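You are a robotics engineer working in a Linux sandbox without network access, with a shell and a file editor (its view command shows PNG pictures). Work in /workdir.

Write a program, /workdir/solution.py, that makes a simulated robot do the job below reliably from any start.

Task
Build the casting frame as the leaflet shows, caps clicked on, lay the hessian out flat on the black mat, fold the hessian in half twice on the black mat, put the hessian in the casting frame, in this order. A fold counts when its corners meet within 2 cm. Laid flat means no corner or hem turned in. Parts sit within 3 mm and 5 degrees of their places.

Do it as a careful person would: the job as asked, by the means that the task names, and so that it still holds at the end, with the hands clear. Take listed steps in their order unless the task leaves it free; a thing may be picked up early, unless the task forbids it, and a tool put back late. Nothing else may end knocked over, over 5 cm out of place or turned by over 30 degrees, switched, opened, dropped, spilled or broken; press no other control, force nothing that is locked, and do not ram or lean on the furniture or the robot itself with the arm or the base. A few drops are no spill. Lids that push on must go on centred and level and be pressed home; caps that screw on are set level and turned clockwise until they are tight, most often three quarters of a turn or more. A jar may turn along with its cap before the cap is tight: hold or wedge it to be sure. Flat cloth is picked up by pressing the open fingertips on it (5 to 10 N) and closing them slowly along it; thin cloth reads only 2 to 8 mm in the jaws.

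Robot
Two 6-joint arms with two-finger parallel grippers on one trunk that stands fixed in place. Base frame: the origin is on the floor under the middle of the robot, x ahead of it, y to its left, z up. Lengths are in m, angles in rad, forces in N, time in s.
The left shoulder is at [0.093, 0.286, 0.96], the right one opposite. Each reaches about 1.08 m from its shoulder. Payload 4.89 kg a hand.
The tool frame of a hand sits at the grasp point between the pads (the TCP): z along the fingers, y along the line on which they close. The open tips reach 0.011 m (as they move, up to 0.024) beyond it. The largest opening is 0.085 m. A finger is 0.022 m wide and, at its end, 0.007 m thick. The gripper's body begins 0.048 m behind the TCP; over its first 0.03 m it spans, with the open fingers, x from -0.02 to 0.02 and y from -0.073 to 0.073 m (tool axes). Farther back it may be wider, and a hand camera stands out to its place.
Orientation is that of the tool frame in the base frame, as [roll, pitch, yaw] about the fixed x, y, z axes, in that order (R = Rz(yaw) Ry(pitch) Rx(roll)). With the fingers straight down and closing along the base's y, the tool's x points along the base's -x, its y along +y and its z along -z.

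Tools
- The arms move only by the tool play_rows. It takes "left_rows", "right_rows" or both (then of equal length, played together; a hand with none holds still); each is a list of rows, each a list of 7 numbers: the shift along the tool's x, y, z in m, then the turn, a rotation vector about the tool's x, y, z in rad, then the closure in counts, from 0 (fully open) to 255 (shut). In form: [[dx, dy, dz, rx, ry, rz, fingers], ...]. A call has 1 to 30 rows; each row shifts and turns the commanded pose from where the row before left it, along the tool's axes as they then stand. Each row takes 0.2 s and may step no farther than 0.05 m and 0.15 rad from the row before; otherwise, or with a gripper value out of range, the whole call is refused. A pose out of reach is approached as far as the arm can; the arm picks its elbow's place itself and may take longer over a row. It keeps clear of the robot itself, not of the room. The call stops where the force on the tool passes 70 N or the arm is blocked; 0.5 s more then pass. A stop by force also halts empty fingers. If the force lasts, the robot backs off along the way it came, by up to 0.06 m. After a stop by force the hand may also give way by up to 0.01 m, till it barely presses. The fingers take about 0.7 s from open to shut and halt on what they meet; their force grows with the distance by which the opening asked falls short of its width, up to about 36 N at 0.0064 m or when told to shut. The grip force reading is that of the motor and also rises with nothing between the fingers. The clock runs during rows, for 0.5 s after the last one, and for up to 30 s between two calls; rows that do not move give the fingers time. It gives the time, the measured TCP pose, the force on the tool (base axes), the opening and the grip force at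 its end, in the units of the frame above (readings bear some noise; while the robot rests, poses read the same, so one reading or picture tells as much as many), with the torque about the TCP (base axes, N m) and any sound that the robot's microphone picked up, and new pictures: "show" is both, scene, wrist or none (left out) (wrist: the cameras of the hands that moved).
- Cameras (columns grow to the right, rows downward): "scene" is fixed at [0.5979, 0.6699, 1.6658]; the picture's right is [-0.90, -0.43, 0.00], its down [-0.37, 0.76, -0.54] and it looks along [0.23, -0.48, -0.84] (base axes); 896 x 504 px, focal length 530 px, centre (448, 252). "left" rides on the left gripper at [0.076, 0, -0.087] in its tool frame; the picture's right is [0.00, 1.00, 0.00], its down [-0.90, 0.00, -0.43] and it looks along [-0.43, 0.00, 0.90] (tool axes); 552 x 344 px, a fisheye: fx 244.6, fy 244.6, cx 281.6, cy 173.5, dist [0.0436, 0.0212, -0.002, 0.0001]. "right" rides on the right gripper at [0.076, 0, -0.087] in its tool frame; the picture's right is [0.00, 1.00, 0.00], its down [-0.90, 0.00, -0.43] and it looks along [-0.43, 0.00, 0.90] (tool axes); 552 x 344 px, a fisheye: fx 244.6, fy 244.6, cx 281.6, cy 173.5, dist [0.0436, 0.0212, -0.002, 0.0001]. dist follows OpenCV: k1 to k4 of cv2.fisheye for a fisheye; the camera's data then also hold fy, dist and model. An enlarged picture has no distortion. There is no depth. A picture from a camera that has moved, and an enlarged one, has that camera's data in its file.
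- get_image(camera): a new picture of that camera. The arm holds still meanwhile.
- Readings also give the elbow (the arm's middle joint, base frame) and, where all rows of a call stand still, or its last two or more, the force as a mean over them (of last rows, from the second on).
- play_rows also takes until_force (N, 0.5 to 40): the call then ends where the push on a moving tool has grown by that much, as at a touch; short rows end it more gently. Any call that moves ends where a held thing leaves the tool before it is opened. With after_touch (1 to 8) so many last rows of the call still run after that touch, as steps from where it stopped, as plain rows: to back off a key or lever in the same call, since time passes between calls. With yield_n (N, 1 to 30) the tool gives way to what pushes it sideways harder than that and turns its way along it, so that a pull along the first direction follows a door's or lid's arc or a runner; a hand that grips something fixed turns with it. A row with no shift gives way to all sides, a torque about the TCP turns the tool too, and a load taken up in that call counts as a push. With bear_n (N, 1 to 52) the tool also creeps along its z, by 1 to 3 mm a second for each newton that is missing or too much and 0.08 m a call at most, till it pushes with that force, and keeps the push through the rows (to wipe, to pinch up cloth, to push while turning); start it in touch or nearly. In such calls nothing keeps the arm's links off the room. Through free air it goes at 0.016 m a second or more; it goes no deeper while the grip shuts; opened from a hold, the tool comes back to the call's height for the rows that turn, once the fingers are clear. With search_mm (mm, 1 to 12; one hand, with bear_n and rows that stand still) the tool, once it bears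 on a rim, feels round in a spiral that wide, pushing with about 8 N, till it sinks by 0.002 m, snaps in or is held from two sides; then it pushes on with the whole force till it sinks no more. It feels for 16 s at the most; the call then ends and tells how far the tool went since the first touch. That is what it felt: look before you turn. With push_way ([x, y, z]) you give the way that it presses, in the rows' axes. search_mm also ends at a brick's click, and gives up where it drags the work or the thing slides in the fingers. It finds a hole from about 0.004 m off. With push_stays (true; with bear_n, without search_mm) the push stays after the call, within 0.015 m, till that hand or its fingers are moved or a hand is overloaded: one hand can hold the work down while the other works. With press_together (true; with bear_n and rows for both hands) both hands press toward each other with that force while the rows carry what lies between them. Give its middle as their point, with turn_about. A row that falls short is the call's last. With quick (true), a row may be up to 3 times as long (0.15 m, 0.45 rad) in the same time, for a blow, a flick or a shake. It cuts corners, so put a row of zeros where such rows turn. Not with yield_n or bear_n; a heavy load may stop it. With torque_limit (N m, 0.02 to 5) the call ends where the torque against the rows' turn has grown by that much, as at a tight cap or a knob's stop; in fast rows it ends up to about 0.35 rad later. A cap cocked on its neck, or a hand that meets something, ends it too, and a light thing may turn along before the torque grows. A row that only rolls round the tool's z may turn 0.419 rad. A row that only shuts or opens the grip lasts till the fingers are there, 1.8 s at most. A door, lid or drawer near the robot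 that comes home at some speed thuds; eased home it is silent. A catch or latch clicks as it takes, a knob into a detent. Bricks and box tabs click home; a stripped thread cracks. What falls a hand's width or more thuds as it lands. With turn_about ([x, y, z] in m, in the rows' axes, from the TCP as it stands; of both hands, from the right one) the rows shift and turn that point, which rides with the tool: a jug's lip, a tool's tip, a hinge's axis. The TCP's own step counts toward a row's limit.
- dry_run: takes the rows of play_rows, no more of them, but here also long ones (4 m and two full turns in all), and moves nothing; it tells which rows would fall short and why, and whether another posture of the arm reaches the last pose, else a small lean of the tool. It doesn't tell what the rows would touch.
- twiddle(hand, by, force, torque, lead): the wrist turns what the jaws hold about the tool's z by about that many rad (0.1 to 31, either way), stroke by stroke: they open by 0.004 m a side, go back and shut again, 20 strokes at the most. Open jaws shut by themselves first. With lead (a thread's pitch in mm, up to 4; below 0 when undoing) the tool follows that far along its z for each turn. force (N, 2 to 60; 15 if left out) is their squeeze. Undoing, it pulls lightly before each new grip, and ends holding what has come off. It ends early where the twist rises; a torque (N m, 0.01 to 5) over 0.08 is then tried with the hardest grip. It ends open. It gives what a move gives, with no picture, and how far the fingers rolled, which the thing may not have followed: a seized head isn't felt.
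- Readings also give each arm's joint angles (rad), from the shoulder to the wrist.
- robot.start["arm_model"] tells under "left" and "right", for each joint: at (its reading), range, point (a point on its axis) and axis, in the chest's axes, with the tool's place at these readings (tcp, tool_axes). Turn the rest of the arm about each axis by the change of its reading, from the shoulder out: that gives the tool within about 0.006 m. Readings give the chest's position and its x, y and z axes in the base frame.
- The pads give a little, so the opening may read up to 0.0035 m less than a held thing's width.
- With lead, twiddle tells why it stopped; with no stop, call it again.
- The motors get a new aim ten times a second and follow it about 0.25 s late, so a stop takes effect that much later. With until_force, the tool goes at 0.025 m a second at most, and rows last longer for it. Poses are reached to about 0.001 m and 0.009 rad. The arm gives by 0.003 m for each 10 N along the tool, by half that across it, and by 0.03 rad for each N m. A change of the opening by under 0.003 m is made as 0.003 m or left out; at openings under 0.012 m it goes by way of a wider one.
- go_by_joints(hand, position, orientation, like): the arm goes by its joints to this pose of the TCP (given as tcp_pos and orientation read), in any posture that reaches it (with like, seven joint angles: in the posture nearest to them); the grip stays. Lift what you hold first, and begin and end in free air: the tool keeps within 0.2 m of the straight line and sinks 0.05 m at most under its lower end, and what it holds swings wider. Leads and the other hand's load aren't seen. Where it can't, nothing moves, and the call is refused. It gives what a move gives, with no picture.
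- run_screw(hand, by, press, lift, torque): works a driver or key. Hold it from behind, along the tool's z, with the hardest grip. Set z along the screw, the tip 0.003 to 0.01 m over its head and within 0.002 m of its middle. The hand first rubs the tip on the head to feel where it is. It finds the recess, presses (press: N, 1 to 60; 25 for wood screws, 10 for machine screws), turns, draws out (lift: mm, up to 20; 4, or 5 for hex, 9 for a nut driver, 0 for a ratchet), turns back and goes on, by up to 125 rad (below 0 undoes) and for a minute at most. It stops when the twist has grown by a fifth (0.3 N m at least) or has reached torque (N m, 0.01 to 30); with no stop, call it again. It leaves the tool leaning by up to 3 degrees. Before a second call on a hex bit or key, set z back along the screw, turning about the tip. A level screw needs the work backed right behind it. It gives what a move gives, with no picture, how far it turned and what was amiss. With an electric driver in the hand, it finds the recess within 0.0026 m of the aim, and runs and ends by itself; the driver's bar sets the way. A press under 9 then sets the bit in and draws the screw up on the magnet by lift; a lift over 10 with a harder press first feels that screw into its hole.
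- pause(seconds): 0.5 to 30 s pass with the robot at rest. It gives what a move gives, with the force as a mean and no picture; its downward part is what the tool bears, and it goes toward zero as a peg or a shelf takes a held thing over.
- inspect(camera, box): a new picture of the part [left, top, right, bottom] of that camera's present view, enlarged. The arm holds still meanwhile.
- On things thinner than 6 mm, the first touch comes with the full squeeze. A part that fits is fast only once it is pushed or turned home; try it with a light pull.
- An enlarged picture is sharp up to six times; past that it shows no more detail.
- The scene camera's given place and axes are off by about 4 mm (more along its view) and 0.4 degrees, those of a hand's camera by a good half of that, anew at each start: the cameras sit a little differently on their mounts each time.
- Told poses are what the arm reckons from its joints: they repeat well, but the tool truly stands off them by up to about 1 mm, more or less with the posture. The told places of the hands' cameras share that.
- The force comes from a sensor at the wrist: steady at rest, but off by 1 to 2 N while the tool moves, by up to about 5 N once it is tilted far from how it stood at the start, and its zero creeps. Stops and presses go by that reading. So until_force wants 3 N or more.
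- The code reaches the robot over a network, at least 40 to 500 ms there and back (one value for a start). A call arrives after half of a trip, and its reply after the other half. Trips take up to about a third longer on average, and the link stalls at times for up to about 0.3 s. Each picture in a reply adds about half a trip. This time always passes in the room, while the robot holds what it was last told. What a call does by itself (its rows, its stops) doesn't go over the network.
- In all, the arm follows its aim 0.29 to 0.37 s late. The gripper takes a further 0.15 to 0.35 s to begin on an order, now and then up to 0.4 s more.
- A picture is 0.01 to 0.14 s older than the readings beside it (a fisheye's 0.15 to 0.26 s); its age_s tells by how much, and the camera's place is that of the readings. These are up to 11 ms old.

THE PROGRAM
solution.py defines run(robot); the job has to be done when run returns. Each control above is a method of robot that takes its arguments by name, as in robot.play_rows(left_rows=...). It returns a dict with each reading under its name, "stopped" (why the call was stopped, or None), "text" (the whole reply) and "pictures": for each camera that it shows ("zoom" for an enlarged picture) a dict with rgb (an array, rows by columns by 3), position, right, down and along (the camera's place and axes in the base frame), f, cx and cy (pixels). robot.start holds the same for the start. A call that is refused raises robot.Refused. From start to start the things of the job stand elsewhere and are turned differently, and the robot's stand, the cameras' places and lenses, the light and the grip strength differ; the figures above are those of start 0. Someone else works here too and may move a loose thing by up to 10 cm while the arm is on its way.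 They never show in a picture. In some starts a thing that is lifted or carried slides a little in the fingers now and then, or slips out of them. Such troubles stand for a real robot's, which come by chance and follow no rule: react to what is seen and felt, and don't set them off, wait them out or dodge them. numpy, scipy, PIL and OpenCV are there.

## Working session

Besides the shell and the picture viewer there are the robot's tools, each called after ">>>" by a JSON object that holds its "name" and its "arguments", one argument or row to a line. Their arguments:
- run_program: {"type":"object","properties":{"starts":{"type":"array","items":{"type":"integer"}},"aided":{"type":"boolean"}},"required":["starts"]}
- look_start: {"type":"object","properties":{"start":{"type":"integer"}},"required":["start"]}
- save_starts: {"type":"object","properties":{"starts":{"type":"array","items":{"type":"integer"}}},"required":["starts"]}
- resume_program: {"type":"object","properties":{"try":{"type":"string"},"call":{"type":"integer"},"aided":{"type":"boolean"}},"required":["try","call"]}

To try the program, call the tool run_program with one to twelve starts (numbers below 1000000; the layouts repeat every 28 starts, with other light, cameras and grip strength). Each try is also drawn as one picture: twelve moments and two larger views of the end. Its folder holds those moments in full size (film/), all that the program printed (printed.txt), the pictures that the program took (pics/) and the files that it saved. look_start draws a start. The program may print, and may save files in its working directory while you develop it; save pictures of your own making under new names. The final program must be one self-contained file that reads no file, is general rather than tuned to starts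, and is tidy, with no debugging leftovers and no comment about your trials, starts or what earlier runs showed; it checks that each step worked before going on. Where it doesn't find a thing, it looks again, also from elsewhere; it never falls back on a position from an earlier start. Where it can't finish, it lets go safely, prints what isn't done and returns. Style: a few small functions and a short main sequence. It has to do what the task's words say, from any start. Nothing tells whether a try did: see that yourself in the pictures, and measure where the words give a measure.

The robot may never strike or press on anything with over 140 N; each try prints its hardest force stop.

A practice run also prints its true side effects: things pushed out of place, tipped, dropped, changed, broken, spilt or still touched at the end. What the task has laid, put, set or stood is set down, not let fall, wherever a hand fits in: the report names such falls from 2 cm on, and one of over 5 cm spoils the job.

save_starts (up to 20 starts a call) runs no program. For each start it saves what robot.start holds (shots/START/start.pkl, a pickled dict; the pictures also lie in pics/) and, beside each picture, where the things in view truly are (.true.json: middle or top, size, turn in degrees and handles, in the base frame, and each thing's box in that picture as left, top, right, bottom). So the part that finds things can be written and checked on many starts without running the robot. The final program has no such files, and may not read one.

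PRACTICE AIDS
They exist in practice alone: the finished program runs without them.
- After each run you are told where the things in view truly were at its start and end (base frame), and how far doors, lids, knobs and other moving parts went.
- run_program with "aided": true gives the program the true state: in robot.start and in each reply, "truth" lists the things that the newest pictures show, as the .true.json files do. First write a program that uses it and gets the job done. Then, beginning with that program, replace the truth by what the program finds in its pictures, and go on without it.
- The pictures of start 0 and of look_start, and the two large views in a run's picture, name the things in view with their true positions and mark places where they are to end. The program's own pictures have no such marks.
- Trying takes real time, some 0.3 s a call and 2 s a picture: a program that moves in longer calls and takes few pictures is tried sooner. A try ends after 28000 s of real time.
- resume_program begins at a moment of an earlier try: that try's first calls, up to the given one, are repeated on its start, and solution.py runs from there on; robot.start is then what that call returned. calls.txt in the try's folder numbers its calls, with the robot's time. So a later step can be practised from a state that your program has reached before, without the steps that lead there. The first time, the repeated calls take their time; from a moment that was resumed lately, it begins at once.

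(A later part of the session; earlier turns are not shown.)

View /workdir/v/a.jpg

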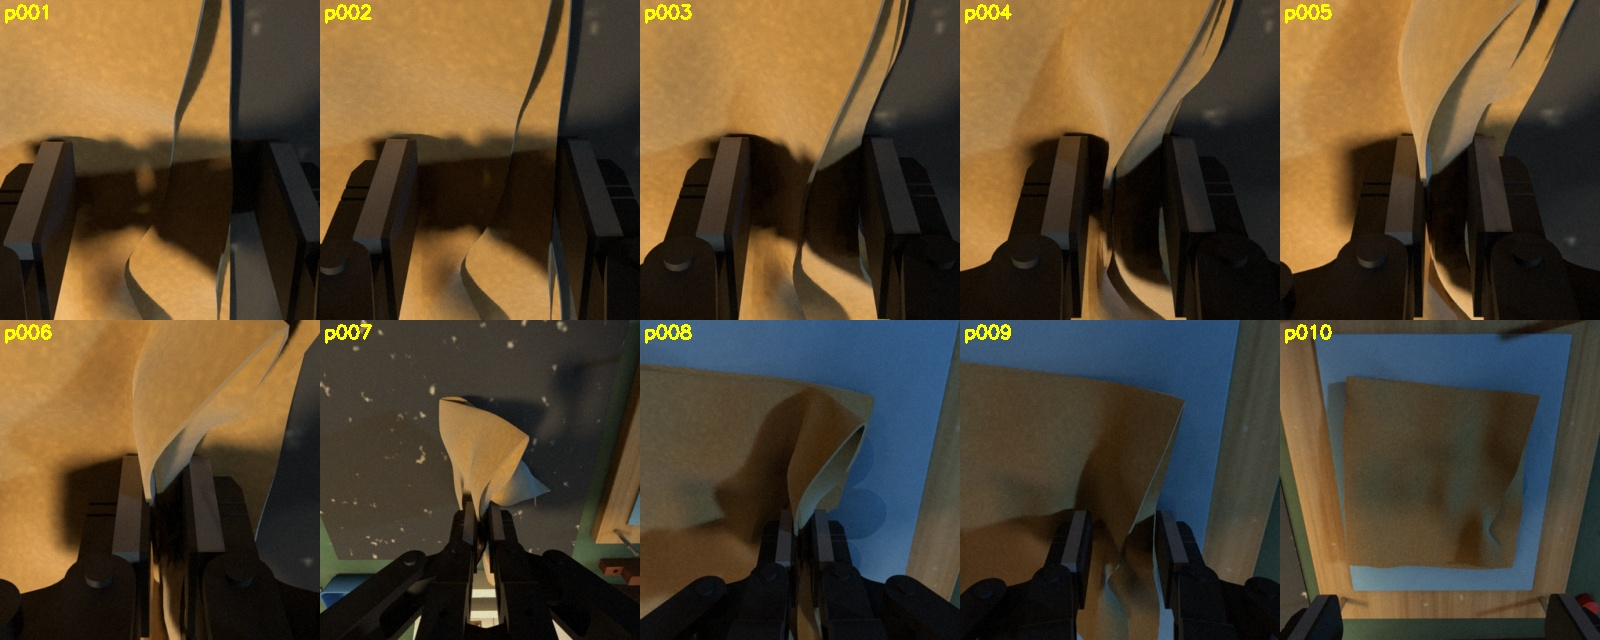

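```bash
cd /workdir && ls && cat src/a_base.py
```

```text
__pycache__
core.py
dev.py
kin.py
lib.py
m.py
mk.py
ms.py
pics
runs
sh.py
shots
solution.py
src
start0
t_lay.py
t_pinch.py
tile.py
v
x.py
"""Builds the casting frame, lays the hessian out, folds it twice and puts it in the frame.

A hand's pose is [x, y, z, yaw, lean_x, lean_y]: the TCP in m, then in degrees the turn about the
vertical and how far the fingertips lean toward +x and +y. The jaws close across the yaw's heading.
"""
import itertools
from collections import namedtuple

import cv2
import numpy as np
from scipy.optimize import least_squares
from scipy.spatial.transform import Rotation

OPEN = 0.085                    # widest opening of the jaws
TIP = 0.0235                    # how far the nearly shut fingertips reach beyond the TCP
CAMERA = np.array([0.076, 0, -0.087])
UP = np.array([0, 0, 1.0])


class Stuck(Exception):
    """A step of the job could not be done."""


# ---------------------------------------------------------------- geometry

def unit(vector):
    return np.asarray(vector, float) / np.linalg.norm(vector)


def heading(degrees):
    return np.array([np.cos(np.radians(degrees)), np.sin(np.radians(degrees))])


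def bearing(vector):
    return np.degrees(np.arctan2(vector[1], vector[0]))


def nearest(angle, to, period=180):
    """The angle, give or take whole periods, that lies nearest to another."""
    return to + (angle - to + period / 2) % period - period / 2


def apart(a, b):
    """Level distance between points."""
    return np.linalg.norm(np.asarray(a)[..., :2] - np.asarray(b)[..., :2], axis=-1)


def spin(yaw):
    return Rotation.from_euler('z', yaw, degrees=True).as_matrix()


def pose(xy, z, yaw=0, lean=(0, 0)):
    return np.array([xy[0], xy[1], z, yaw, *lean], float)


def axes(at):
    """The tool's x, y and z at a pose, as columns."""
    lean = Rotation.from_rotvec([at[5], -at[4], 0], degrees=True).as_matrix()
    return lean @ spin(at[3]) @ np.diag([-1.0, 1, -1])


def shifted(at, by):
    at = np.array(at, float)
    at[:len(by)] += by
    return at


def backed(at, distance):
    return shifted(at, -distance * axes(at)[:, 2])


# ---------------------------------------------------------------- arms

class Hand:
    def __init__(self, rig, name):
        self.rig, self.name = rig, name
        self.side = 1 if name == 'left' else -1
        self.root = np.array([0.06, 0.42 * self.side, 0.96])
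        self.opening = self.width if self.read('gripper_force') < 5 else 0.0
        self.mount_error = np.zeros(6)

    def read(self, name):
        return self.rig.state[f'{self.name}_{name}']

    @property
    def width(self):
        return self.read('grip_width')

    @property
    def pose(self):
        tool = Rotation.from_euler('xyz', self.read('orientation')).as_matrix()
        lean = heading(bearing(tool[:, 2])) * np.degrees(np.arccos(np.clip(-tool[2, 2], -1, 1)))
        yaw = -bearing(axes([0, 0, 0, 0, *lean]).T @ tool[:, 0])
        joints = np.degrees(self.read('joint angles'))
        return np.array([*self.read('tcp_pos'), nearest(yaw, (joints[6] - joints[0]) * self.side, 360), *lean])

    def slack(self, at):
        """How much farther the arm could stretch at a pose."""
        fingers = axes(at)[:, 2]
        wrist = at[:3] - 0.242 * fingers - self.root
        swing = bearing(wrist) + self.side * np.degrees(np.arcsin(0.134 / np.hypot(*wrist[:2])))
        forearm = wrist - 0.1 * unit(np.cross(fingers, [*heading(swing + 90), 0]))
        return 0.817 - np.hypot(forearm[:2] @ heading(swing), forearm[2])

    def reachable(self, at, margin=0.008):
        """The pose, leaning outward as far as the arm needs."""
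        at = np.array(at, float)
        while self.slack(at) < margin and np.hypot(*at[4:]) < 65:
            at[4:] += 0.5 * unit((at[:3] - self.root)[:2])
        return at

    def go(self, *goals, **options):
        return self.rig.move(*[{self: goal} for goal in goals], **options)

    def settle(self, at):
        """Goes to a pose and takes out what is left of the arm's error."""
        for _ in range(4):
            self.go(at, still=1)
            error = np.abs(self.pose - at)
            if error[:3].max() < 0.0003 and error[3:].max() < 0.12:
                break

    def feel(self, to, force=4):
        """Moves gently toward a pose; tells whether something was met on the way."""
        return not self.go(to, step=0.005, until_force=force)

    def grip(self, opening, **options):
        self.go((None, opening), still=2, **options)

    def look(self, half=160, row=160):
        """An undistorted picture from the hand's camera."""
        box = [281 - half, row - half, 281 + half, row + half]
        return remounted(self.rig.robot.inspect(camera=self.name, box=box)['pictures']['zoom'], self.mount_error)


class Rig:
    def __init__(self, robot):
        self.robot, self.state = robot, robot.start
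        self.left, self.right = Hand(self, 'left'), Hand(self, 'right')

    def move(self, *legs, step=0.04, turn=7.5, jaw=1.0, still=0, **options):
        """Plays legs, each {hand: pose or (pose, opening)}; tells whether they ran to their end."""
        ways = {hand: [np.r_[hand.pose, hand.opening]] for leg in legs for hand in leg}
        for leg in legs:
            changes = {}
            for hand, way in ways.items():
                at, opening = leg[hand] if isinstance(leg.get(hand), tuple) else (leg.get(hand), None)
                goal = np.r_[way[-1][:6] if at is None else hand.reachable(at),
                             way[-1][6] if opening is None else opening]
                changes[hand] = goal - way[-1]
            count = int(np.ceil(max(max(np.linalg.norm(d[:3]) / step, np.linalg.norm(d[3:6]) / turn,
                                        abs(d[6]) / jaw, 1e-3) for d in changes.values())))
            for hand, way in ways.items():
                between = [way[-1] + changes[hand] * (i + 1) / count for i in range(count)]
                way += [np.r_[hand.reachable(at[:6], 0.004), at[6]] for at in between]
        for way in ways.values():
            way += [way[-1]] * still
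        for first in range(0, len(way) - 1, 30):
            parts = {hand: way[first:first + 31] for hand, way in ways.items()}
            self.state = self.robot.play_rows(**{f'{h.name}_rows': rows(part) for h, part in parts.items()}, **options)
            for hand, part in parts.items():
                hand.opening = part[-1][6]
            if self.state['stopped'] or any('out of reach' in key for key in self.state):
                return False
        return True


def rows(way):
    return [[*map(float, axes(a).T @ (b - a)[:3]),
             *map(float, Rotation.from_matrix(axes(a).T @ axes(b)).as_rotvec()),
             int(np.clip(round((0.0853 - b[6]) / 0.000334), 0, 255))] for a, b in zip(way, way[1:])]


# ---------------------------------------------------------------- pictures

def camera_axes(picture):
    return np.array([picture['right'], picture['down'], picture['along']]).T


def remounted(picture, error):
    """The picture with its camera shifted and turned by the error of its mount."""
    frame = camera_axes(picture)
    right, down, along = (frame @ Rotation.from_rotvec(error[3:]).as_matrix()).T
    return {**picture, 'position': picture['position'] + frame @ error[:3], 'right': right, 'down': down, 'along': along}


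def project(picture, points):
    local = (np.asarray(points, float) - picture['position']) @ camera_axes(picture)
    return local[..., :2] / np.maximum(local[..., 2:], 1e-3) * picture['f'] + (picture['cx'], picture['cy'])


def on_plane(picture, pixels, z):
    """Where the pixels' rays meet a level plane."""
    flat = (np.asarray(pixels, float) - (picture['cx'], picture['cy'])) / picture['f']
    rays = np.concatenate([flat, np.ones_like(flat[..., :1])], -1) @ camera_axes(picture).T
    return picture['position'] + rays * (z - picture['position'][2]) / rays[..., 2:]


def shades(picture):
    """Per pixel the logarithms of red over green, of blue over green, and of red."""
    red, green, blue = cv2.split(np.log(cv2.GaussianBlur(picture['rgb'].astype(np.float32), (0, 0), 0.9) + 2))
    return np.dstack([red - green, blue - green, red])


def sample(picture, image, points):
    """The image's values at a two-dimensional array of points; NaN outside the picture."""
    pixels = project(picture, points).astype(np.float32)
    return cv2.remap(image, pixels, None, cv2.INTER_LINEAR, borderValue=(np.nan,) * 4)


def plane_grid(centre, half, z, cell):
    steps = np.arange(-half, half + cell / 2, cell)
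    return np.dstack([*np.meshgrid(centre[0] + steps, centre[1] + steps, indexing='ij'), np.full((len(steps),) * 2, z)])


def disc(diameter):
    return cv2.getStructuringElement(cv2.MORPH_ELLIPSE, (diameter, diameter))


def blobs(mask, least=30):
    """The outlines of a mask's patches, largest first."""
    outlines = cv2.findContours(np.uint8(mask), cv2.RETR_EXTERNAL, cv2.CHAIN_APPROX_NONE)[0]
    return [o[:, 0] for o in sorted(outlines, key=cv2.contourArea, reverse=True) if cv2.contourArea(o) > least]
```

```bash
cd /workdir && cat src/b_see.py && cat src/c_frame.py
```

```text
# ---------------------------------------------------------------- finding the frame's parts

Fence = namedtuple('Fence', 'name length hole tongue redness contrast')     # hole: from the middle; tongue: below the top
LONG = Fence('long fence', 0.248, 0.108, 0.018, (0.2, 0.85), 0.2)
SHORT = Fence('short fence', 0.218, 0.093, 0.0, (-0.35, 0.22), 0.4)
THICK, TALL, TONGUE = 0.018, 0.036, 0.026           # a fence's section, and the length of a tongue
CAP = 0.018                                         # a cap's width and height
INLAY = np.array([0.097, 0.082])                    # half the size of the blue inlay
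INLAY_TOP, BASE_TOP, PIN_TOP = 0.019, 0.018, 0.066  # above the table
Frame = namedtuple('Frame', 'centre yaw table')


def inlay_outline(picture, z):
    """The outline of the blue patch that has the inlay's size, or None."""
    rgb = cv2.GaussianBlur(picture['rgb'].astype(np.float32), (0, 0), 0.9)
    for outline in blobs(rgb[..., 2] > rgb[..., 0], 3000) + blobs(shades(picture)[..., 1] > 0.12, 3000):
        size = sorted(cv2.minAreaRect(np.float32(on_plane(picture, outline, z)[:, :2]))[1], reverse=True)
        if np.abs(size / (2 * INLAY) - 1).max() < 0.2:
            return outline[::max(1, len(outline) // 200)]
    return None


def inlay_guess(picture, outline, z):
    centre, size, yaw = cv2.minAreaRect(np.float32(on_plane(picture, outline, z)[:, :2]))
    return np.array([*centre, z, nearest(yaw + 90 * (size[1] > size[0]), 0)])


def fit_inlay(views, guess):
    """From (picture, outline) pairs: the inlay's x, y, z and yaw, the error of the camera's mount, the misfit."""
    def misfit(p):
        local = [(on_plane(remounted(picture, p[4:]), outline, p[2]) - p[:3]) @ spin(p[3]) for picture, outline in views]
        return 1000 * np.r_[(np.abs(np.vstack(local)[:, :2]) - INLAY).max(1), p[4:7], 0.6 * p[7:]]
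    best = least_squares(misfit, np.r_[guess, np.zeros(6)], loss='soft_l1', x_scale=np.r_[[1e-3] * 3, 0.1, [1e-3] * 6])
    return best.x[:4], best.x[4:], np.percentile(np.abs(best.fun), 80) / 1000


def fence_edges(kind, gap):
    """For each edge of a fence's top, points just inside and just outside it; the origin is the top's middle."""
    run, edges = np.linspace(-1, 1, 24), []
    for sign in (1, -1):
        ring = np.array([*heading(172 * run), 0 * run]).T
        edges += [[np.c_[run * (kind.length / 2 - TONGUE), 0 * run + sign * (THICK / 2 + d), 0 * run] for d in (-gap, gap)],
                  [np.c_[0 * run + sign * (kind.length / 2 + d), run * 0.006, 0 * run - kind.tongue] for d in (-gap, gap)],
                  [ring * (0.0037 - d) + (sign * kind.hole, 0, -kind.tongue) for d in (-gap, gap)]]
    return np.array(edges)


def edge_steps(picture, image, kind, origins, turns, gap):
    """For fences at several places: the image's mean step from outside to inside across each edge."""
    edges = fence_edges(kind, gap)
    points = origins[:, None] + edges.reshape(-1, 3) @ turns.swapaxes(1, 2)
    values = sample(picture, image, points).reshape(len(points), *edges.shape)
    return np.nan_to_num(values[:, :, 0] - values[:, :, 1]).mean(2)


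def fit_fence(picture, kind, middle, turn, spread):
    """Lays a fence on the picture's edges, starting from its top's middle and its axes.

    Gives the shift (m) and the turn (degrees) in those axes, which spread limits, and the steps in
    colour across the two sides, the two ends and the two holes.
    """
    def placed(moves):
        return middle + moves[:, :3] @ turn.T, turn @ Rotation.from_rotvec(moves[:, 3:], degrees=True).as_matrix()
    image, random = shades(picture), np.random.default_rng(0)
    pixel = np.linalg.norm(middle - picture['position']) / picture['f']
    trials = random.uniform(-1, 1, (3000, 6)) * spread
    for gap in np.geomspace(0.0025, max(0.0004, 0.8 * pixel), 9):
        steps = np.linalg.norm(edge_steps(picture, image, kind, *placed(trials), gap), axis=-1)
        elite = trials[np.argsort(-np.sqrt(steps) @ np.tile([2, 1, 1], 2))[:40]]
        trials = elite[random.integers(20, size=500)] + 0.6 * np.subtract(*elite[random.integers(40, size=(2, 500))])
    best = np.median(elite, 0)
    return best, edge_steps(picture, image, kind, *placed(best[None]), 0.002)[0].reshape(2, 3, 3).swapaxes(0, 1)


def fit_standing(picture, kind, middle, yaw):
    """x, y and yaw of a level fence whose top's middle is near a point, and the steps across its edges."""
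    move, steps = fit_fence(picture, kind, middle, spin(yaw), (0.022, 0.006, 0, 0, 0, 3))
    return np.array([*(middle + spin(yaw) @ move[:3])[:2], yaw + move[5]]), steps


def strip_kernel(length, yaw, cell):
    """Rewards a strip as wide as a fence and marks down what goes on beyond its ends."""
    along, across, _ = np.abs(plane_grid((0, 0), 0.15, 0, cell) @ spin(yaw)).transpose(2, 0, 1)
    inside = (across < 0.007) & (along < length / 2)
    beyond = (across < 0.007) & (np.abs(along - length / 2 - 0.016) < 0.009)
    return np.float32(inside / inside.sum() - 0.25 * beyond / beyond.sum())


def see_fences(picture, kind, table):
    """x, y and yaw of the fences of a kind that stand on the table."""
    cell, top = 0.002, table + TALL
    grid = plane_grid(on_plane(picture, (276, 250), top), 0.42, top, cell)
    redness, blueness, light = cv2.split(np.nan_to_num(sample(picture, shades(picture), grid)))
    ridge = cv2.morphologyEx(light, cv2.MORPH_TOPHAT, disc(15)) > kind.contrast
    mask = np.float32(ridge & (redness > kind.redness[0]) & (redness < kind.redness[1]) & (blueness < 0.2))
    yaws = np.arange(-150, 30, 2.0)
    scores = np.array([cv2.filter2D(mask, -1, strip_kernel(kind.length, yaw, cell)) for yaw in yaws])
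    found = []
    while scores.max() > 0.55:
        turn, row, column = np.unravel_index(scores.argmax(), scores.shape)
        along, across, _ = np.abs((grid - grid[row, column]) @ spin(yaws[turn])).transpose(2, 0, 1)
        scores[:, (along < 0.15) & (across < 0.017)] = 0
        fence, steps = fit_standing(picture, kind, grid[row, column], yaws[turn])
        sides, ends, holes = steps[..., 2]
        if min(sides.min(), ends.max(), holes.max()) > 0.22:
            found.append(fence)
    return found


def see_caps(picture, z):
    """The middles of the red caps, taken to lie at a height."""
    redness = shades(picture)[..., 0]
    found = []
    for outline in blobs(cv2.morphologyEx(np.uint8(redness > 0.72), cv2.MORPH_OPEN, disc(3)), 25):
        pixel, size, _ = cv2.minAreaRect(outline)
        middle = on_plane(picture, pixel, z)
        size = np.array(size) / picture['f'] * ((middle - picture['position']) @ picture['along'])
        if 0.8 * CAP < size.min() and size.max() < 1.9 * CAP and 1 < outline.min() and outline.max() < len(redness) - 2:
            found.append(middle)
    return found


# ---------------------------------------------------------------- building the frame

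LOOKOUTS = [pose((0.84, 0.22), 1.12, 0, (8, 0)), pose((0.70, 0.38), 1.10), pose((0.74, 0.0), 1.10),
            pose((0.78, 0.50), 1.08, -90), pose((0.80, 0.15), 1.05, -130)]
TRAVEL = 0.13           # height of the TCP over the table on the way
TRIES = 5


def rise(hand, z):
    if hand.pose[2] < z:
        hand.go(shifted(hand.pose, (0, 0, z - hand.pose[2])))


def search(hand, see, what, first=0):
    """Looks from one place after another till see(picture) gives something."""
    for lookout in LOOKOUTS[first:] + LOOKOUTS[:first]:
        hand.go((lookout, OPEN), still=1)
        found = see(hand.look(172, 172))
        if len(found):
            return found
    raise Stuck(f'no {what} is to be seen')


def camera_over(point, z, yaw, tilt=0):
    """The pose from which the upper middle of the hand's picture falls on a point."""
    at = pose(point, z, yaw, -tilt * heading(yaw))
    camera, gaze = at[:3] + axes(at) @ CAMERA, axes(at) @ (-0.26, 0, 0.97)
    return shifted(at, (point[:3] - camera - gaze * (point[2] - camera[2]) / gaze[2])[:2])


def find_frame(hand, z=0.76):
    """Measures the base from several sides; the same pictures tell how the camera sits on the hand."""
    def see(picture):
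        outline = inlay_outline(picture, z)
        return [] if outline is None else inlay_guess(picture, outline, z)
    for _ in range(TRIES):
        guess, views = search(hand, see, 'base', first=1), []
        for yaw, height, tilt in ((60, 0.19, 12), (0, 0.17, 0), (-40, 0.24, -10), (-90, 0.19, 8), (-150, 0.17, 0)):
            hand.go(camera_over(guess, z + height, yaw, tilt), still=2)
            picture = hand.look(130, 130)
            views += [(picture, outline) for outline in [inlay_outline(picture, z)] if outline is not None]
        if len(views) >= 4:
            inlay, error, misfit = fit_inlay(views, guess)
            note('frame', inlay, error * 1000, misfit)
            if misfit < 0.0012:
                hand.mount_error += error
                return Frame(inlay[:2], inlay[3], inlay[2] - INLAY_TOP)
    raise Stuck('the base could not be measured')


def on_frame(frame, x, y, height):
    return np.r_[frame.centre, frame.table] + spin(frame.yaw) @ (x, y, height)


def over_base(frame, point):
    return np.all(np.abs((np.r_[point[:2] - frame.centre, 0] @ spin(frame.yaw))[:2]) < INLAY + 0.03)


def fence_grip(hand, fence, offset, table):
    """The pose and opening for taking a fence beside its middle, tipped over it as far as the reach needs."""
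    top = fence[:2] - offset * heading(fence[2])
    outward = heading(fence[2] + 90) * np.sign(heading(fence[2] + 90) @ (top - hand.root[:2]))
    for tilt in range(56):
        cos, sin = heading(tilt)
        depth = 0.022 * cos ** 2
        excess = (depth + THICK / 2 * sin) * sin / cos
        at = pose(top, table + TALL, fence[2], tilt * outward)
        at = backed(shifted(at, -excess / 2 * np.r_[cos * outward, sin]), TIP - depth)
        if hand.slack(at) > 0.009:
            return at, THICK * cos + excess + 0.008
    return None, None


def take_fence(hand, kind, frame):
    """Takes the nearest loose fence of a kind; gives how far from its middle, or None if that failed."""
    def loose(picture):
        return [f for f in see_fences(picture, kind, frame.table) if not over_base(frame, f)]
    fence = min(search(hand, loose, kind.name), key=lambda f: f[0])
    for _ in range(TRIES):
        for offset in (kind.hole - CAMERA[0], 0.06):
            at, opening = fence_grip(hand, fence, offset, frame.table)
            if at is not None and np.hypot(*at[4:]) < 30:
                break
        if at is None:
            raise Stuck(f'a {kind.name} is out of reach')
        hover = backed(at, 0.075)
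        hand.go((shifted(hover, (0, 0, max(0, frame.table + TRAVEL - hover[2]))), OPEN), hover, still=2)
        seen = loose(hand.look())
        if not seen:
            return None
        before, fence = fence, min(seen, key=lambda f: apart(f, fence))
        note('fence', fence, at, opening)
        if apart(fence, before) < 0.008:
            break
    at, opening = fence_grip(hand, fence, offset, frame.table)
    hand.go((backed(at, 0.06), opening), backed(at, 0.032), still=1)
    if not hand.feel(at, 6):
        hand.grip(0, jaw=0.004)
        note('gripped', hand)
        if abs(hand.width - THICK) < 0.004:
            return offset
        hand.grip(opening, jaw=0.004)
    hand.go(hover)
    return None


def fence_in_hand(hand, kind, offset):
    """How far the held fence's middle lies from the TCP along the fence; None if it is not there."""
    if abs(hand.width - THICK) > 0.004:
        return None
    at, turn = hand.pose, axes(hand.pose) @ np.diag([-1.0, 1, -1])
    move, steps = fit_fence(hand.look(100, 100), kind, at[:3] + turn @ (offset, 0, -0.003), turn, (0.02, 0.0015, 0.01, 0, 0, 0))
    note('in hand', move[:3] * 1000, np.linalg.norm(steps, axis=-1).ravel(), [(t['centre'], t['tilt']) for t in truth(kind.name)])
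    return offset + move[0]


def jiggle(hand, about, radius, force):
    """Circles round a place while bearing down lightly."""
    circle = [pose(about[:2] + radius * heading(angle), hand.pose[2], about[3]) for angle in range(0, 721, 45)]
    hand.go(*circle, pose(about, hand.pose[2], about[3]), still=1, bear_n=force)


def lower_on_pins(hand, home, slack):
    """Lowers the held part, jiggling it where it catches; tells whether it got near home."""
    for radius in (0.002, 0.002, 0.003, 0.004, None):
        hand.feel(shifted(home, (0, 0, -0.012)), 12)
        note('down', hand, home, [(t['centre'], t['tilt']) for t in truth('short fence')])
        if hand.pose[2] < home[2] + slack:
            return True
        if radius:
            jiggle(hand, home, radius, 6)
            note('jiggled', hand)
    return False


def seat_fence(hand, kind, offset, place, yaw, frame):
    """Lowers the held fence onto its two pins, its top's middle to a place; tells whether it went home."""
    hand.go(pose(place[:2] - offset * heading(yaw), frame.table + TRAVEL, yaw), still=2, step=0.03)
    offset = fence_in_hand(hand, kind, offset)
    if offset is None:
        return False
    home = pose(place[:2] - offset * heading(yaw), place[2] + 0.002, yaw)
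    hand.settle(shifted(home, (0, 0, 0.044 + kind.tongue)))
    note('above', hand, home)
    return lower_on_pins(hand, home, 0.004)


def set_down(hand, at, table):
    """Stands the held part on the table and lets go."""
    rise(hand, table + 0.075)
    hand.go(shifted(at, (0, 0, hand.pose[2] - at[2])), shifted(at, (0, 0, 0.03)), step=0.03)
    hand.feel(shifted(at, (0, 0, -0.015)), 10)
    note('set down', hand)
    hand.grip(0.04, jaw=0.004)
    rise(hand, table + TRAVEL)


def fit_a_fence(hand, kind, place, yaw, frame):
    for _ in range(TRIES):
        offset = take_fence(hand, kind, frame)
        if offset is None:
            continue
        if np.hypot(*hand.pose[4:]) < 28:
            rise(hand, frame.table + TRAVEL)
            if seat_fence(hand, kind, offset, place, yaw, frame):
                hand.grip(0.032, jaw=0.005)
                rise(hand, frame.table + TRAVEL)
                return
            raise Stuck('not seated')
        across = nearest(frame.yaw + 90, -60)
        set_down(hand, pose(on_frame(frame, 0.168, 0, 0)[:2] - offset * heading(across), frame.table + TALL, across), frame.table)
    raise Stuck(f'a {kind.name} would not go on its pins')


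def build_frame(hand, frame):
    for side in (-1, 1):
        fit_a_fence(hand, LONG, on_frame(frame, 0, side * (SHORT.hole + 0.0004), BASE_TOP + TALL), frame.yaw, frame)
    for side in (-1, 1):
        fit_a_fence(hand, SHORT, on_frame(frame, side * (LONG.hole + 0.0007), 0, BASE_TOP + TALL), nearest(frame.yaw + 90, -60), frame)
    for x, y in itertools.product((-1, 1), repeat=2):
        fit_a_cap(hand, on_frame(frame, x * LONG.hole, y * SHORT.hole, PIN_TOP), frame)


def cap_yaw(cap, others, frame):
    """The yaw at which the fingers, coming down beside a cap, stay clearest of the other caps and the base."""
    def room(yaw):
        fingers = [cap[:2] + side * out * heading(yaw + 90) + along * heading(yaw)
                   for side in (-1, 1) for out in (0.016, 0.028) for along in (-0.011, 0, 0.011)]
        to_base = (np.abs((fingers - frame.centre) @ spin(frame.yaw)[:2, :2]) - INLAY - 0.033).max(1).min()
        return min([0.012, to_base] + [apart(fingers, other).min() - CAP / 2 for other in others])
    return max(range(-135, 45, 15), key=lambda yaw: room(yaw) - 1e-5 * abs(yaw + 90))


def take_cap(hand, frame):
    """Takes a loose cap; tells whether it is in the jaws."""
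    def loose(picture):
        return [cap for cap in see_caps(picture, frame.table + CAP / 2)
                if not over_base(frame, cap) and apart(cap, hand.root) < 1.05]
    caps = search(hand, loose, 'loose cap', first=1)
    cap = min(caps, key=lambda c: c[0])
    for _ in range(TRIES):
        yaw = cap_yaw(cap, [other for other in caps if apart(other, cap) > 0.01], frame)
        hand.go((pose(cap[:2] + 0.05 * heading(yaw), frame.table + 0.11, yaw), OPEN), still=2)
        caps = loose(hand.look(130, 130))
        if not caps:
            return False
        before, cap = cap, min(caps, key=lambda c: apart(c, cap))
        note('cap', cap, yaw)
        if apart(cap, before) < 0.008:
            break
    at = pose(cap, frame.table + 0.004 + TIP, yaw)
    hand.go((shifted(at, (0, 0, 0.07)), CAP + 0.012))
    hand.settle(shifted(at, (0, 0, 0.022)))
    if not hand.feel(at, 6):
        hand.grip(0, jaw=0.005)
        note('gripped', hand)
        if abs(hand.width - CAP) < 0.004:
            return True
        hand.grip(CAP + 0.012, jaw=0.005)
    rise(hand, frame.table + TRAVEL)
    return False


def fit_a_cap(hand, pin, frame):
    for _ in range(TRIES):
        if not take_cap(hand, frame):
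            continue
        rise(hand, frame.table + 0.11)
        home = pose(pin, frame.table + BASE_TOP + TALL + 0.004 + TIP, hand.pose[3])
        hand.go(shifted(home, (0, 0, 0.03)), step=0.03)
        hand.settle(shifted(home, (0, 0, 0.018)))
        hand.look(70, 190)
        hand.feel(shifted(home, (0, 0, -0.01)), 4)
        note('touch', hand, home)
        hand.feel(shifted(home, (0, 0, -0.015)), 35)
        note('press', hand, home)
        hand.grip(0.03, jaw=0.005)
        hand.look(70, 190)
        rise(hand, frame.table + 0.11)
        return
```

```bash
cd /workdir && cat x.py dev.py mk.py sh.py solution.py; ls runs | tail -30
```

```text
from dev import *
TOUCH=0.7665
def hes(g=None):
    if g is not None: g.robot.get_image(camera='scene')
    return truth('hessian')[0]
def C(g=None): return np.array(hes(g)['own_corners'])
def rep(g,tag,fresh=False):
    h=hes(g if fresh else None); print(tag,h['own_corners'],h['lies_open'],h['top_z'])
def pinch(h,p,yaw,w,F=6,jaw=0.003):
    h.go((pose(p,0.82,yaw),w),pose(p,0.774,yaw)); h.feel(pose(p,0.75,yaw),4)
    z=h.pose[2]; h.grip(0,jaw=jaw,bear_n=F); print('pinch',h.name,'z %.4f %.4f'%(z,h.pose[2]),'w',h.width)
def near(h): return h.look(70,205)
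def top(g):
    L,R=g.left,g.right
    g.move({L:shifted(L.pose,(0,0,0.06)),R:shifted(R.pose,(0,0,0.06))},{L:pose((0.62,0.3),0.95,L.pose[3]),R:(pose((0.75,-0.02),0.98,0),OPEN)},still=2)
    return R.look(135,150)
def arc(a,b,peak,n=10):
    legs=[]
    for s in np.linspace(0,1,n+1)[1:]:
        k=0.25*(1-np.cos(np.pi*s))+0.5*s
        legs.append({h:shifted(a[h]+(b[h]-a[h])*k,(0,0,peak*np.sin(np.pi*s))) for h in a})
    return legs
def pinch(h,p,yaw,w,F=6,jaw=0.003,lift=0.012):
    h.go((pose(p,0.80,yaw),w),pose(p,0.774,yaw),still=1); h.feel(pose(p,0.75,yaw),4)
    z=h.pose[2]; ok=h.go((None,0),still=2,jaw=jaw,bear_n=F); w0=h.width
    if not ok: h.go((None,0),still=2)
    h.go(shifted(h.pose,(0,0,lift)),step=0.006,still=1)
    print('pinch',h.name,'z %.4f'%z,'w',w0,h.width,ok); return h.width>0.0008
def cpinch(h,tip,az,yaw,din=0.034,dout=0.002,F=8,anchor=1,lift=0.004,jaw=0.003):
    u=heading(az); w=din+dout; p=np.array(tip[:2])+u*(din-w/2)
    h.go((pose(p,0.80,yaw),w),pose(p,0.774,yaw),still=1); h.feel(pose(p,0.75,yaw),4)
    z=h.pose[2]; ok=h.go((shifted(h.pose,u*w/2*anchor),0),still=2,jaw=jaw,bear_n=F); w0=h.width
    if not ok: h.go((None,0),still=2)
    h.go(shifted(h.pose,(0,0,lift)),step=0.006,still=1)
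    print('pinch',h.name,'z %.4f'%z,'w',w0,h.width,ok,h.pose[:3]); return h.width>0.0008
def cpinch(h,tip,az,yaw,din=0.034,dout=0.002,F=8,anchor=1,lift=0.004,jaw=0.003,tilt=0,z0=0.80):
    u=heading(az); w=din+dout; ln=tilt*u; p=np.array(tip[:2])+u*(din-w/2-TIP*np.radians(tilt))
    h.go((pose(p,z0,yaw,ln),w),pose(p,0.778,yaw,ln),still=1); h.feel(pose(p,0.75,yaw,ln),4)
    z=h.pose[2]; ok=h.go((shifted(h.pose,u*w/2*anchor),0),still=2,jaw=jaw,bear_n=F); w0=h.width
    if not ok: h.go((None,0),still=2)
    h.go(shifted(h.pose,(0,0,lift)),step=0.006,still=1)
    print('pinch',h.name,'z %.4f'%z,'w',w0,h.width,ok,h.pose[:3]); return h.width>0.0008
def mpinch(g,spots,w=0.05,F=8,jaw=0.003):
    g.move({h:(pose(p,0.82,y),w) for h,(p,y) in spots.items()},{h:pose(p,0.774,y) for h,(p,y) in spots.items()},still=1)
    for h,(p,y) in spots.items(): h.feel(pose(p,0.75,y),4)
    ok=g.move({h:(None,0) for h in spots},jaw=jaw,still=2,bear_n=F)
    if not ok: g.move({h:(None,0) for h in spots},still=2)
    print('pinch',[(h.width,h.pose[:3]) for h in spots],ok)
def W(g,x,z,w,lean=0,yc=-0.015,yl=-135,yr=-45):
    return {g.left:pose((x,yc+w/2),z,yl,(lean,0)),g.right:pose((x,yc-w/2),z,yr,(lean,0))}
def sides(c): return np.round(np.linalg.norm(c-np.roll(c,-1,0),axis=1),3)
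def rep(g,tag,fresh=False):
    h=hes(g if fresh else None); print(tag,h['own_corners'],h['lies_open'],h['top_z'],sides(np.array(h['own_corners'])))
def gaps(g):
    c=C(); print('  gaps',[(f'{i}{j}',int(1000*np.linalg.norm(c[i]-c[j]))) for i,j in itertools.combinations(range(4),2)])
def diag(c): return np.round([np.linalg.norm(c[0]-c[2]),np.linalg.norm(c[1]-c[3])],4)
def fold1(g,c,bias=0.0,w=0.05,F=8,inset=0.025,look=True):
    L,R=g.left,g.right
    a,b=(c[0]+c[3])[:2]/2,(c[1]+c[2])[:2]/2; u=unit(a-b); yaw=bearing(u); v=heading(yaw-90)
    mpinch(g,{L:(a-inset*u+bias*v,yaw-180),R:(b+inset*u+bias*v,yaw-180)},w=w,F=F); near(L); d=C()-c; print('moved',d[:,0])
    s={L:L.pose,R:R.pose}
    at=lambda d,z,lean=0:{h:pose(s[h][:2]+d*v,z,s[h][3],-lean*v) for h in s}
    g.move(at(0,0.90),at(0.08,0.905),step=0.015,still=2)
    g.move(at(0.07,0.88),at(0.02,0.84,-10),at(-0.03,0.80,-25),at(-0.05,0.775,-35),at(-0.06,0.773,-35),step=0.015,still=1)
    g.move({h:(None,0.025) for h in s},still=2)
    g.move(at(-0.09,0.80,-35)); top(g); rep(g,'fold1'); c=C(); print('  e1',(c[0]-c[3])*1000,(c[1]-c[2])*1000)
def steps(g,h,tip,az,yaw,din,dout,tilt,F=8,n=4,d=0.009):
    u=heading(az); w=din+dout; ln=tilt*u; p=np.array(tip[:2])+u*(din-w/2-TIP*np.radians(tilt))
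    h.go((pose(p,0.82,yaw,ln),w),pose(p,0.782,yaw,ln),still=1); h.feel(pose(p,0.75,yaw,ln),4); h.go(None,still=2,bear_n=F); near(h); print('touch',h.pose[2],h.read('ft_torque'))
    for k in range(n):
        dd=d if k<n-1 else h.opening
        h.go((shifted(h.pose,u*dd/2),h.opening-dd),jaw=0.003,bear_n=F); near(h); print(h.width,h.pose[2],h.read('force'),h.read('ft_torque'),C()[:,1:].ravel())
"""development hooks: logging, saving of pictures, truth"""
import sys,pickle,time,os
sys.path.insert(0,'/workdir')
import numpy as np, core
from core import *
np.set_printoptions(precision=4,suppress=True,linewidth=200)
T0=time.time()
class D: n=0; calls=0; truth=None; rig=None; log=open('log.txt','w'); quiet=()
def fmt(a):
    if isinstance(a,Hand): return f"{a.name[0].upper()}{np.round(a.pose[:3],4)}{np.round(a.pose[3:],1)} F{a.read('force')} T{a.read('ft_torque')} w={a.width}"
    if isinstance(a,(float,np.floating)): return '%.4f'%a
    return str(a).replace('\n','')
def note(*a):
    s=f'[{D.calls} p{D.n} {time.time()-T0:.0f}s] '+' '.join(map(fmt,a)); D.log.write(s+'\n'); D.log.flush()
core.note=note
class Spy:
    def __init__(s,r): s.r=r; s.start=r.start; s.Refused=r.Refused
    def __getattr__(s,k):
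        f=getattr(s.r,k)
        def call(**kw):
            rep=f(**kw); D.calls+=1
            if rep.get('truth'): D.truth=rep['truth']
            if k in('inspect','get_image'):
                D.n+=1; p=dict(list(rep['pictures'].values())[0]); p['truth']=rep.get('truth'); p['cam']=kw['camera']
                if D.rig: p['read']={k:v for k,v in D.rig.state.items() if k not in('pictures','text','arm_model','truth')}; p['err']=getattr(D.rig,kw['camera']).mount_error.copy() if kw['camera']!='scene' else None
                pickle.dump(p,open('p%03d.pkl'%D.n,'wb'))
            else:
                ex={a:v for a,v in rep.items() if 'joints allow' not in a and not a.startswith(('left_','right_','chest','time_s','text','pictures','truth')) and v is not None and 'as much as was asked' not in str(v)}
                if ex: note('   *',str(ex)[:300])
            return rep
        return call
def rig_for(robot):
    D.rig=Rig(Spy(robot)); return D.rig
def truth(name): return [t for t in D.truth or [] if t['name']==name]
def scene(rig,P=(0.785,-0.015,0.78),r=100):
    if not hasattr(D,'sc'): D.sc=rig.robot.r.get_image(camera='scene')['pictures']['scene']; D.calls+=1
    u,v=project(D.sc,P); return rig.robot.inspect(camera='scene',box=[int(b) for b in (max(0,u-r),max(0,v-r),min(895,u+r),min(503,v+r))])
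core.truth=truth
import glob
open('/workdir/core.py','w').write(''.join(open(f).read() for f in sorted(glob.glob('/workdir/src/*.py'))))
import sys,pickle,glob,os
from tile import *
d=sorted(glob.glob('runs/*'))
run=[x for x in d if os.path.basename(x).startswith(sys.argv[1])][-1]
cols=int(sys.argv[2]); w=int(sys.argv[3]); names=sys.argv[4:]
fs=[]
for n in names: fs+=sorted(glob.glob(f'{run}/{n}.pkl'),key=os.path.getmtime)
ims=[pickle.load(open(f,'rb'))['rgb'][...,::-1] for f in fs]
cv2.imwrite('v/a.jpg',tile(ims,cols,w,[os.path.basename(f)[:-4] for f in fs]))
import sys; sys.path.insert(0,'/workdir')
from x import *
def run(robot):
    g=rig_for(robot); L,R=g.left,g.right
    R.go(pose((0.62,-0.3),0.95,0)); L.go(pose((0.78,0.1),0.88,0))
    steps(g,L,(0.772,0.123),-90,0,0.042,0.004,4,n=5)
    L.go(pose((0.772,0.05),0.83),pose((0.772,0.03),0.90),step=0.015,still=2); L.look(150,172); rep(g,'hang'); gaps(g); print(L.width)
    L.go(pose((0.772,0.03),0.94),pose((0.77,0.245),0.94),step=0.02,still=3)
    L.go(pose((0.77,0.245),0.895),pose((0.77,0.265),0.865),pose((0.77,0.30),0.825),pose((0.77,0.33),0.795),step=0.012,still=1); L.look(120,172); rep(g,'down')
    L.go((shifted(L.pose,(0,0.015)),0.03),still=2); L.look(120,172)
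    L.go(shifted(L.pose,(0,0,0.05)),(pose((0.79,0.305),0.90,0),OPEN),still=1); L.look(110,130); rep(g,'end'); gaps(g)
020_start3
020_start4
020_start5
020_start6
020_start7
020_start8
020_start9
021_start21
022_start21
023_start21
024_start21
025_start9
026_start10
027_start10
028_start10
029_start10
030_start10
031_start10
032_start10
033_start10
034_start10
035_start10
036_start10
037_start10
038_start10
039_start10
040_start10
041_start10
042_start10
043_start10
```

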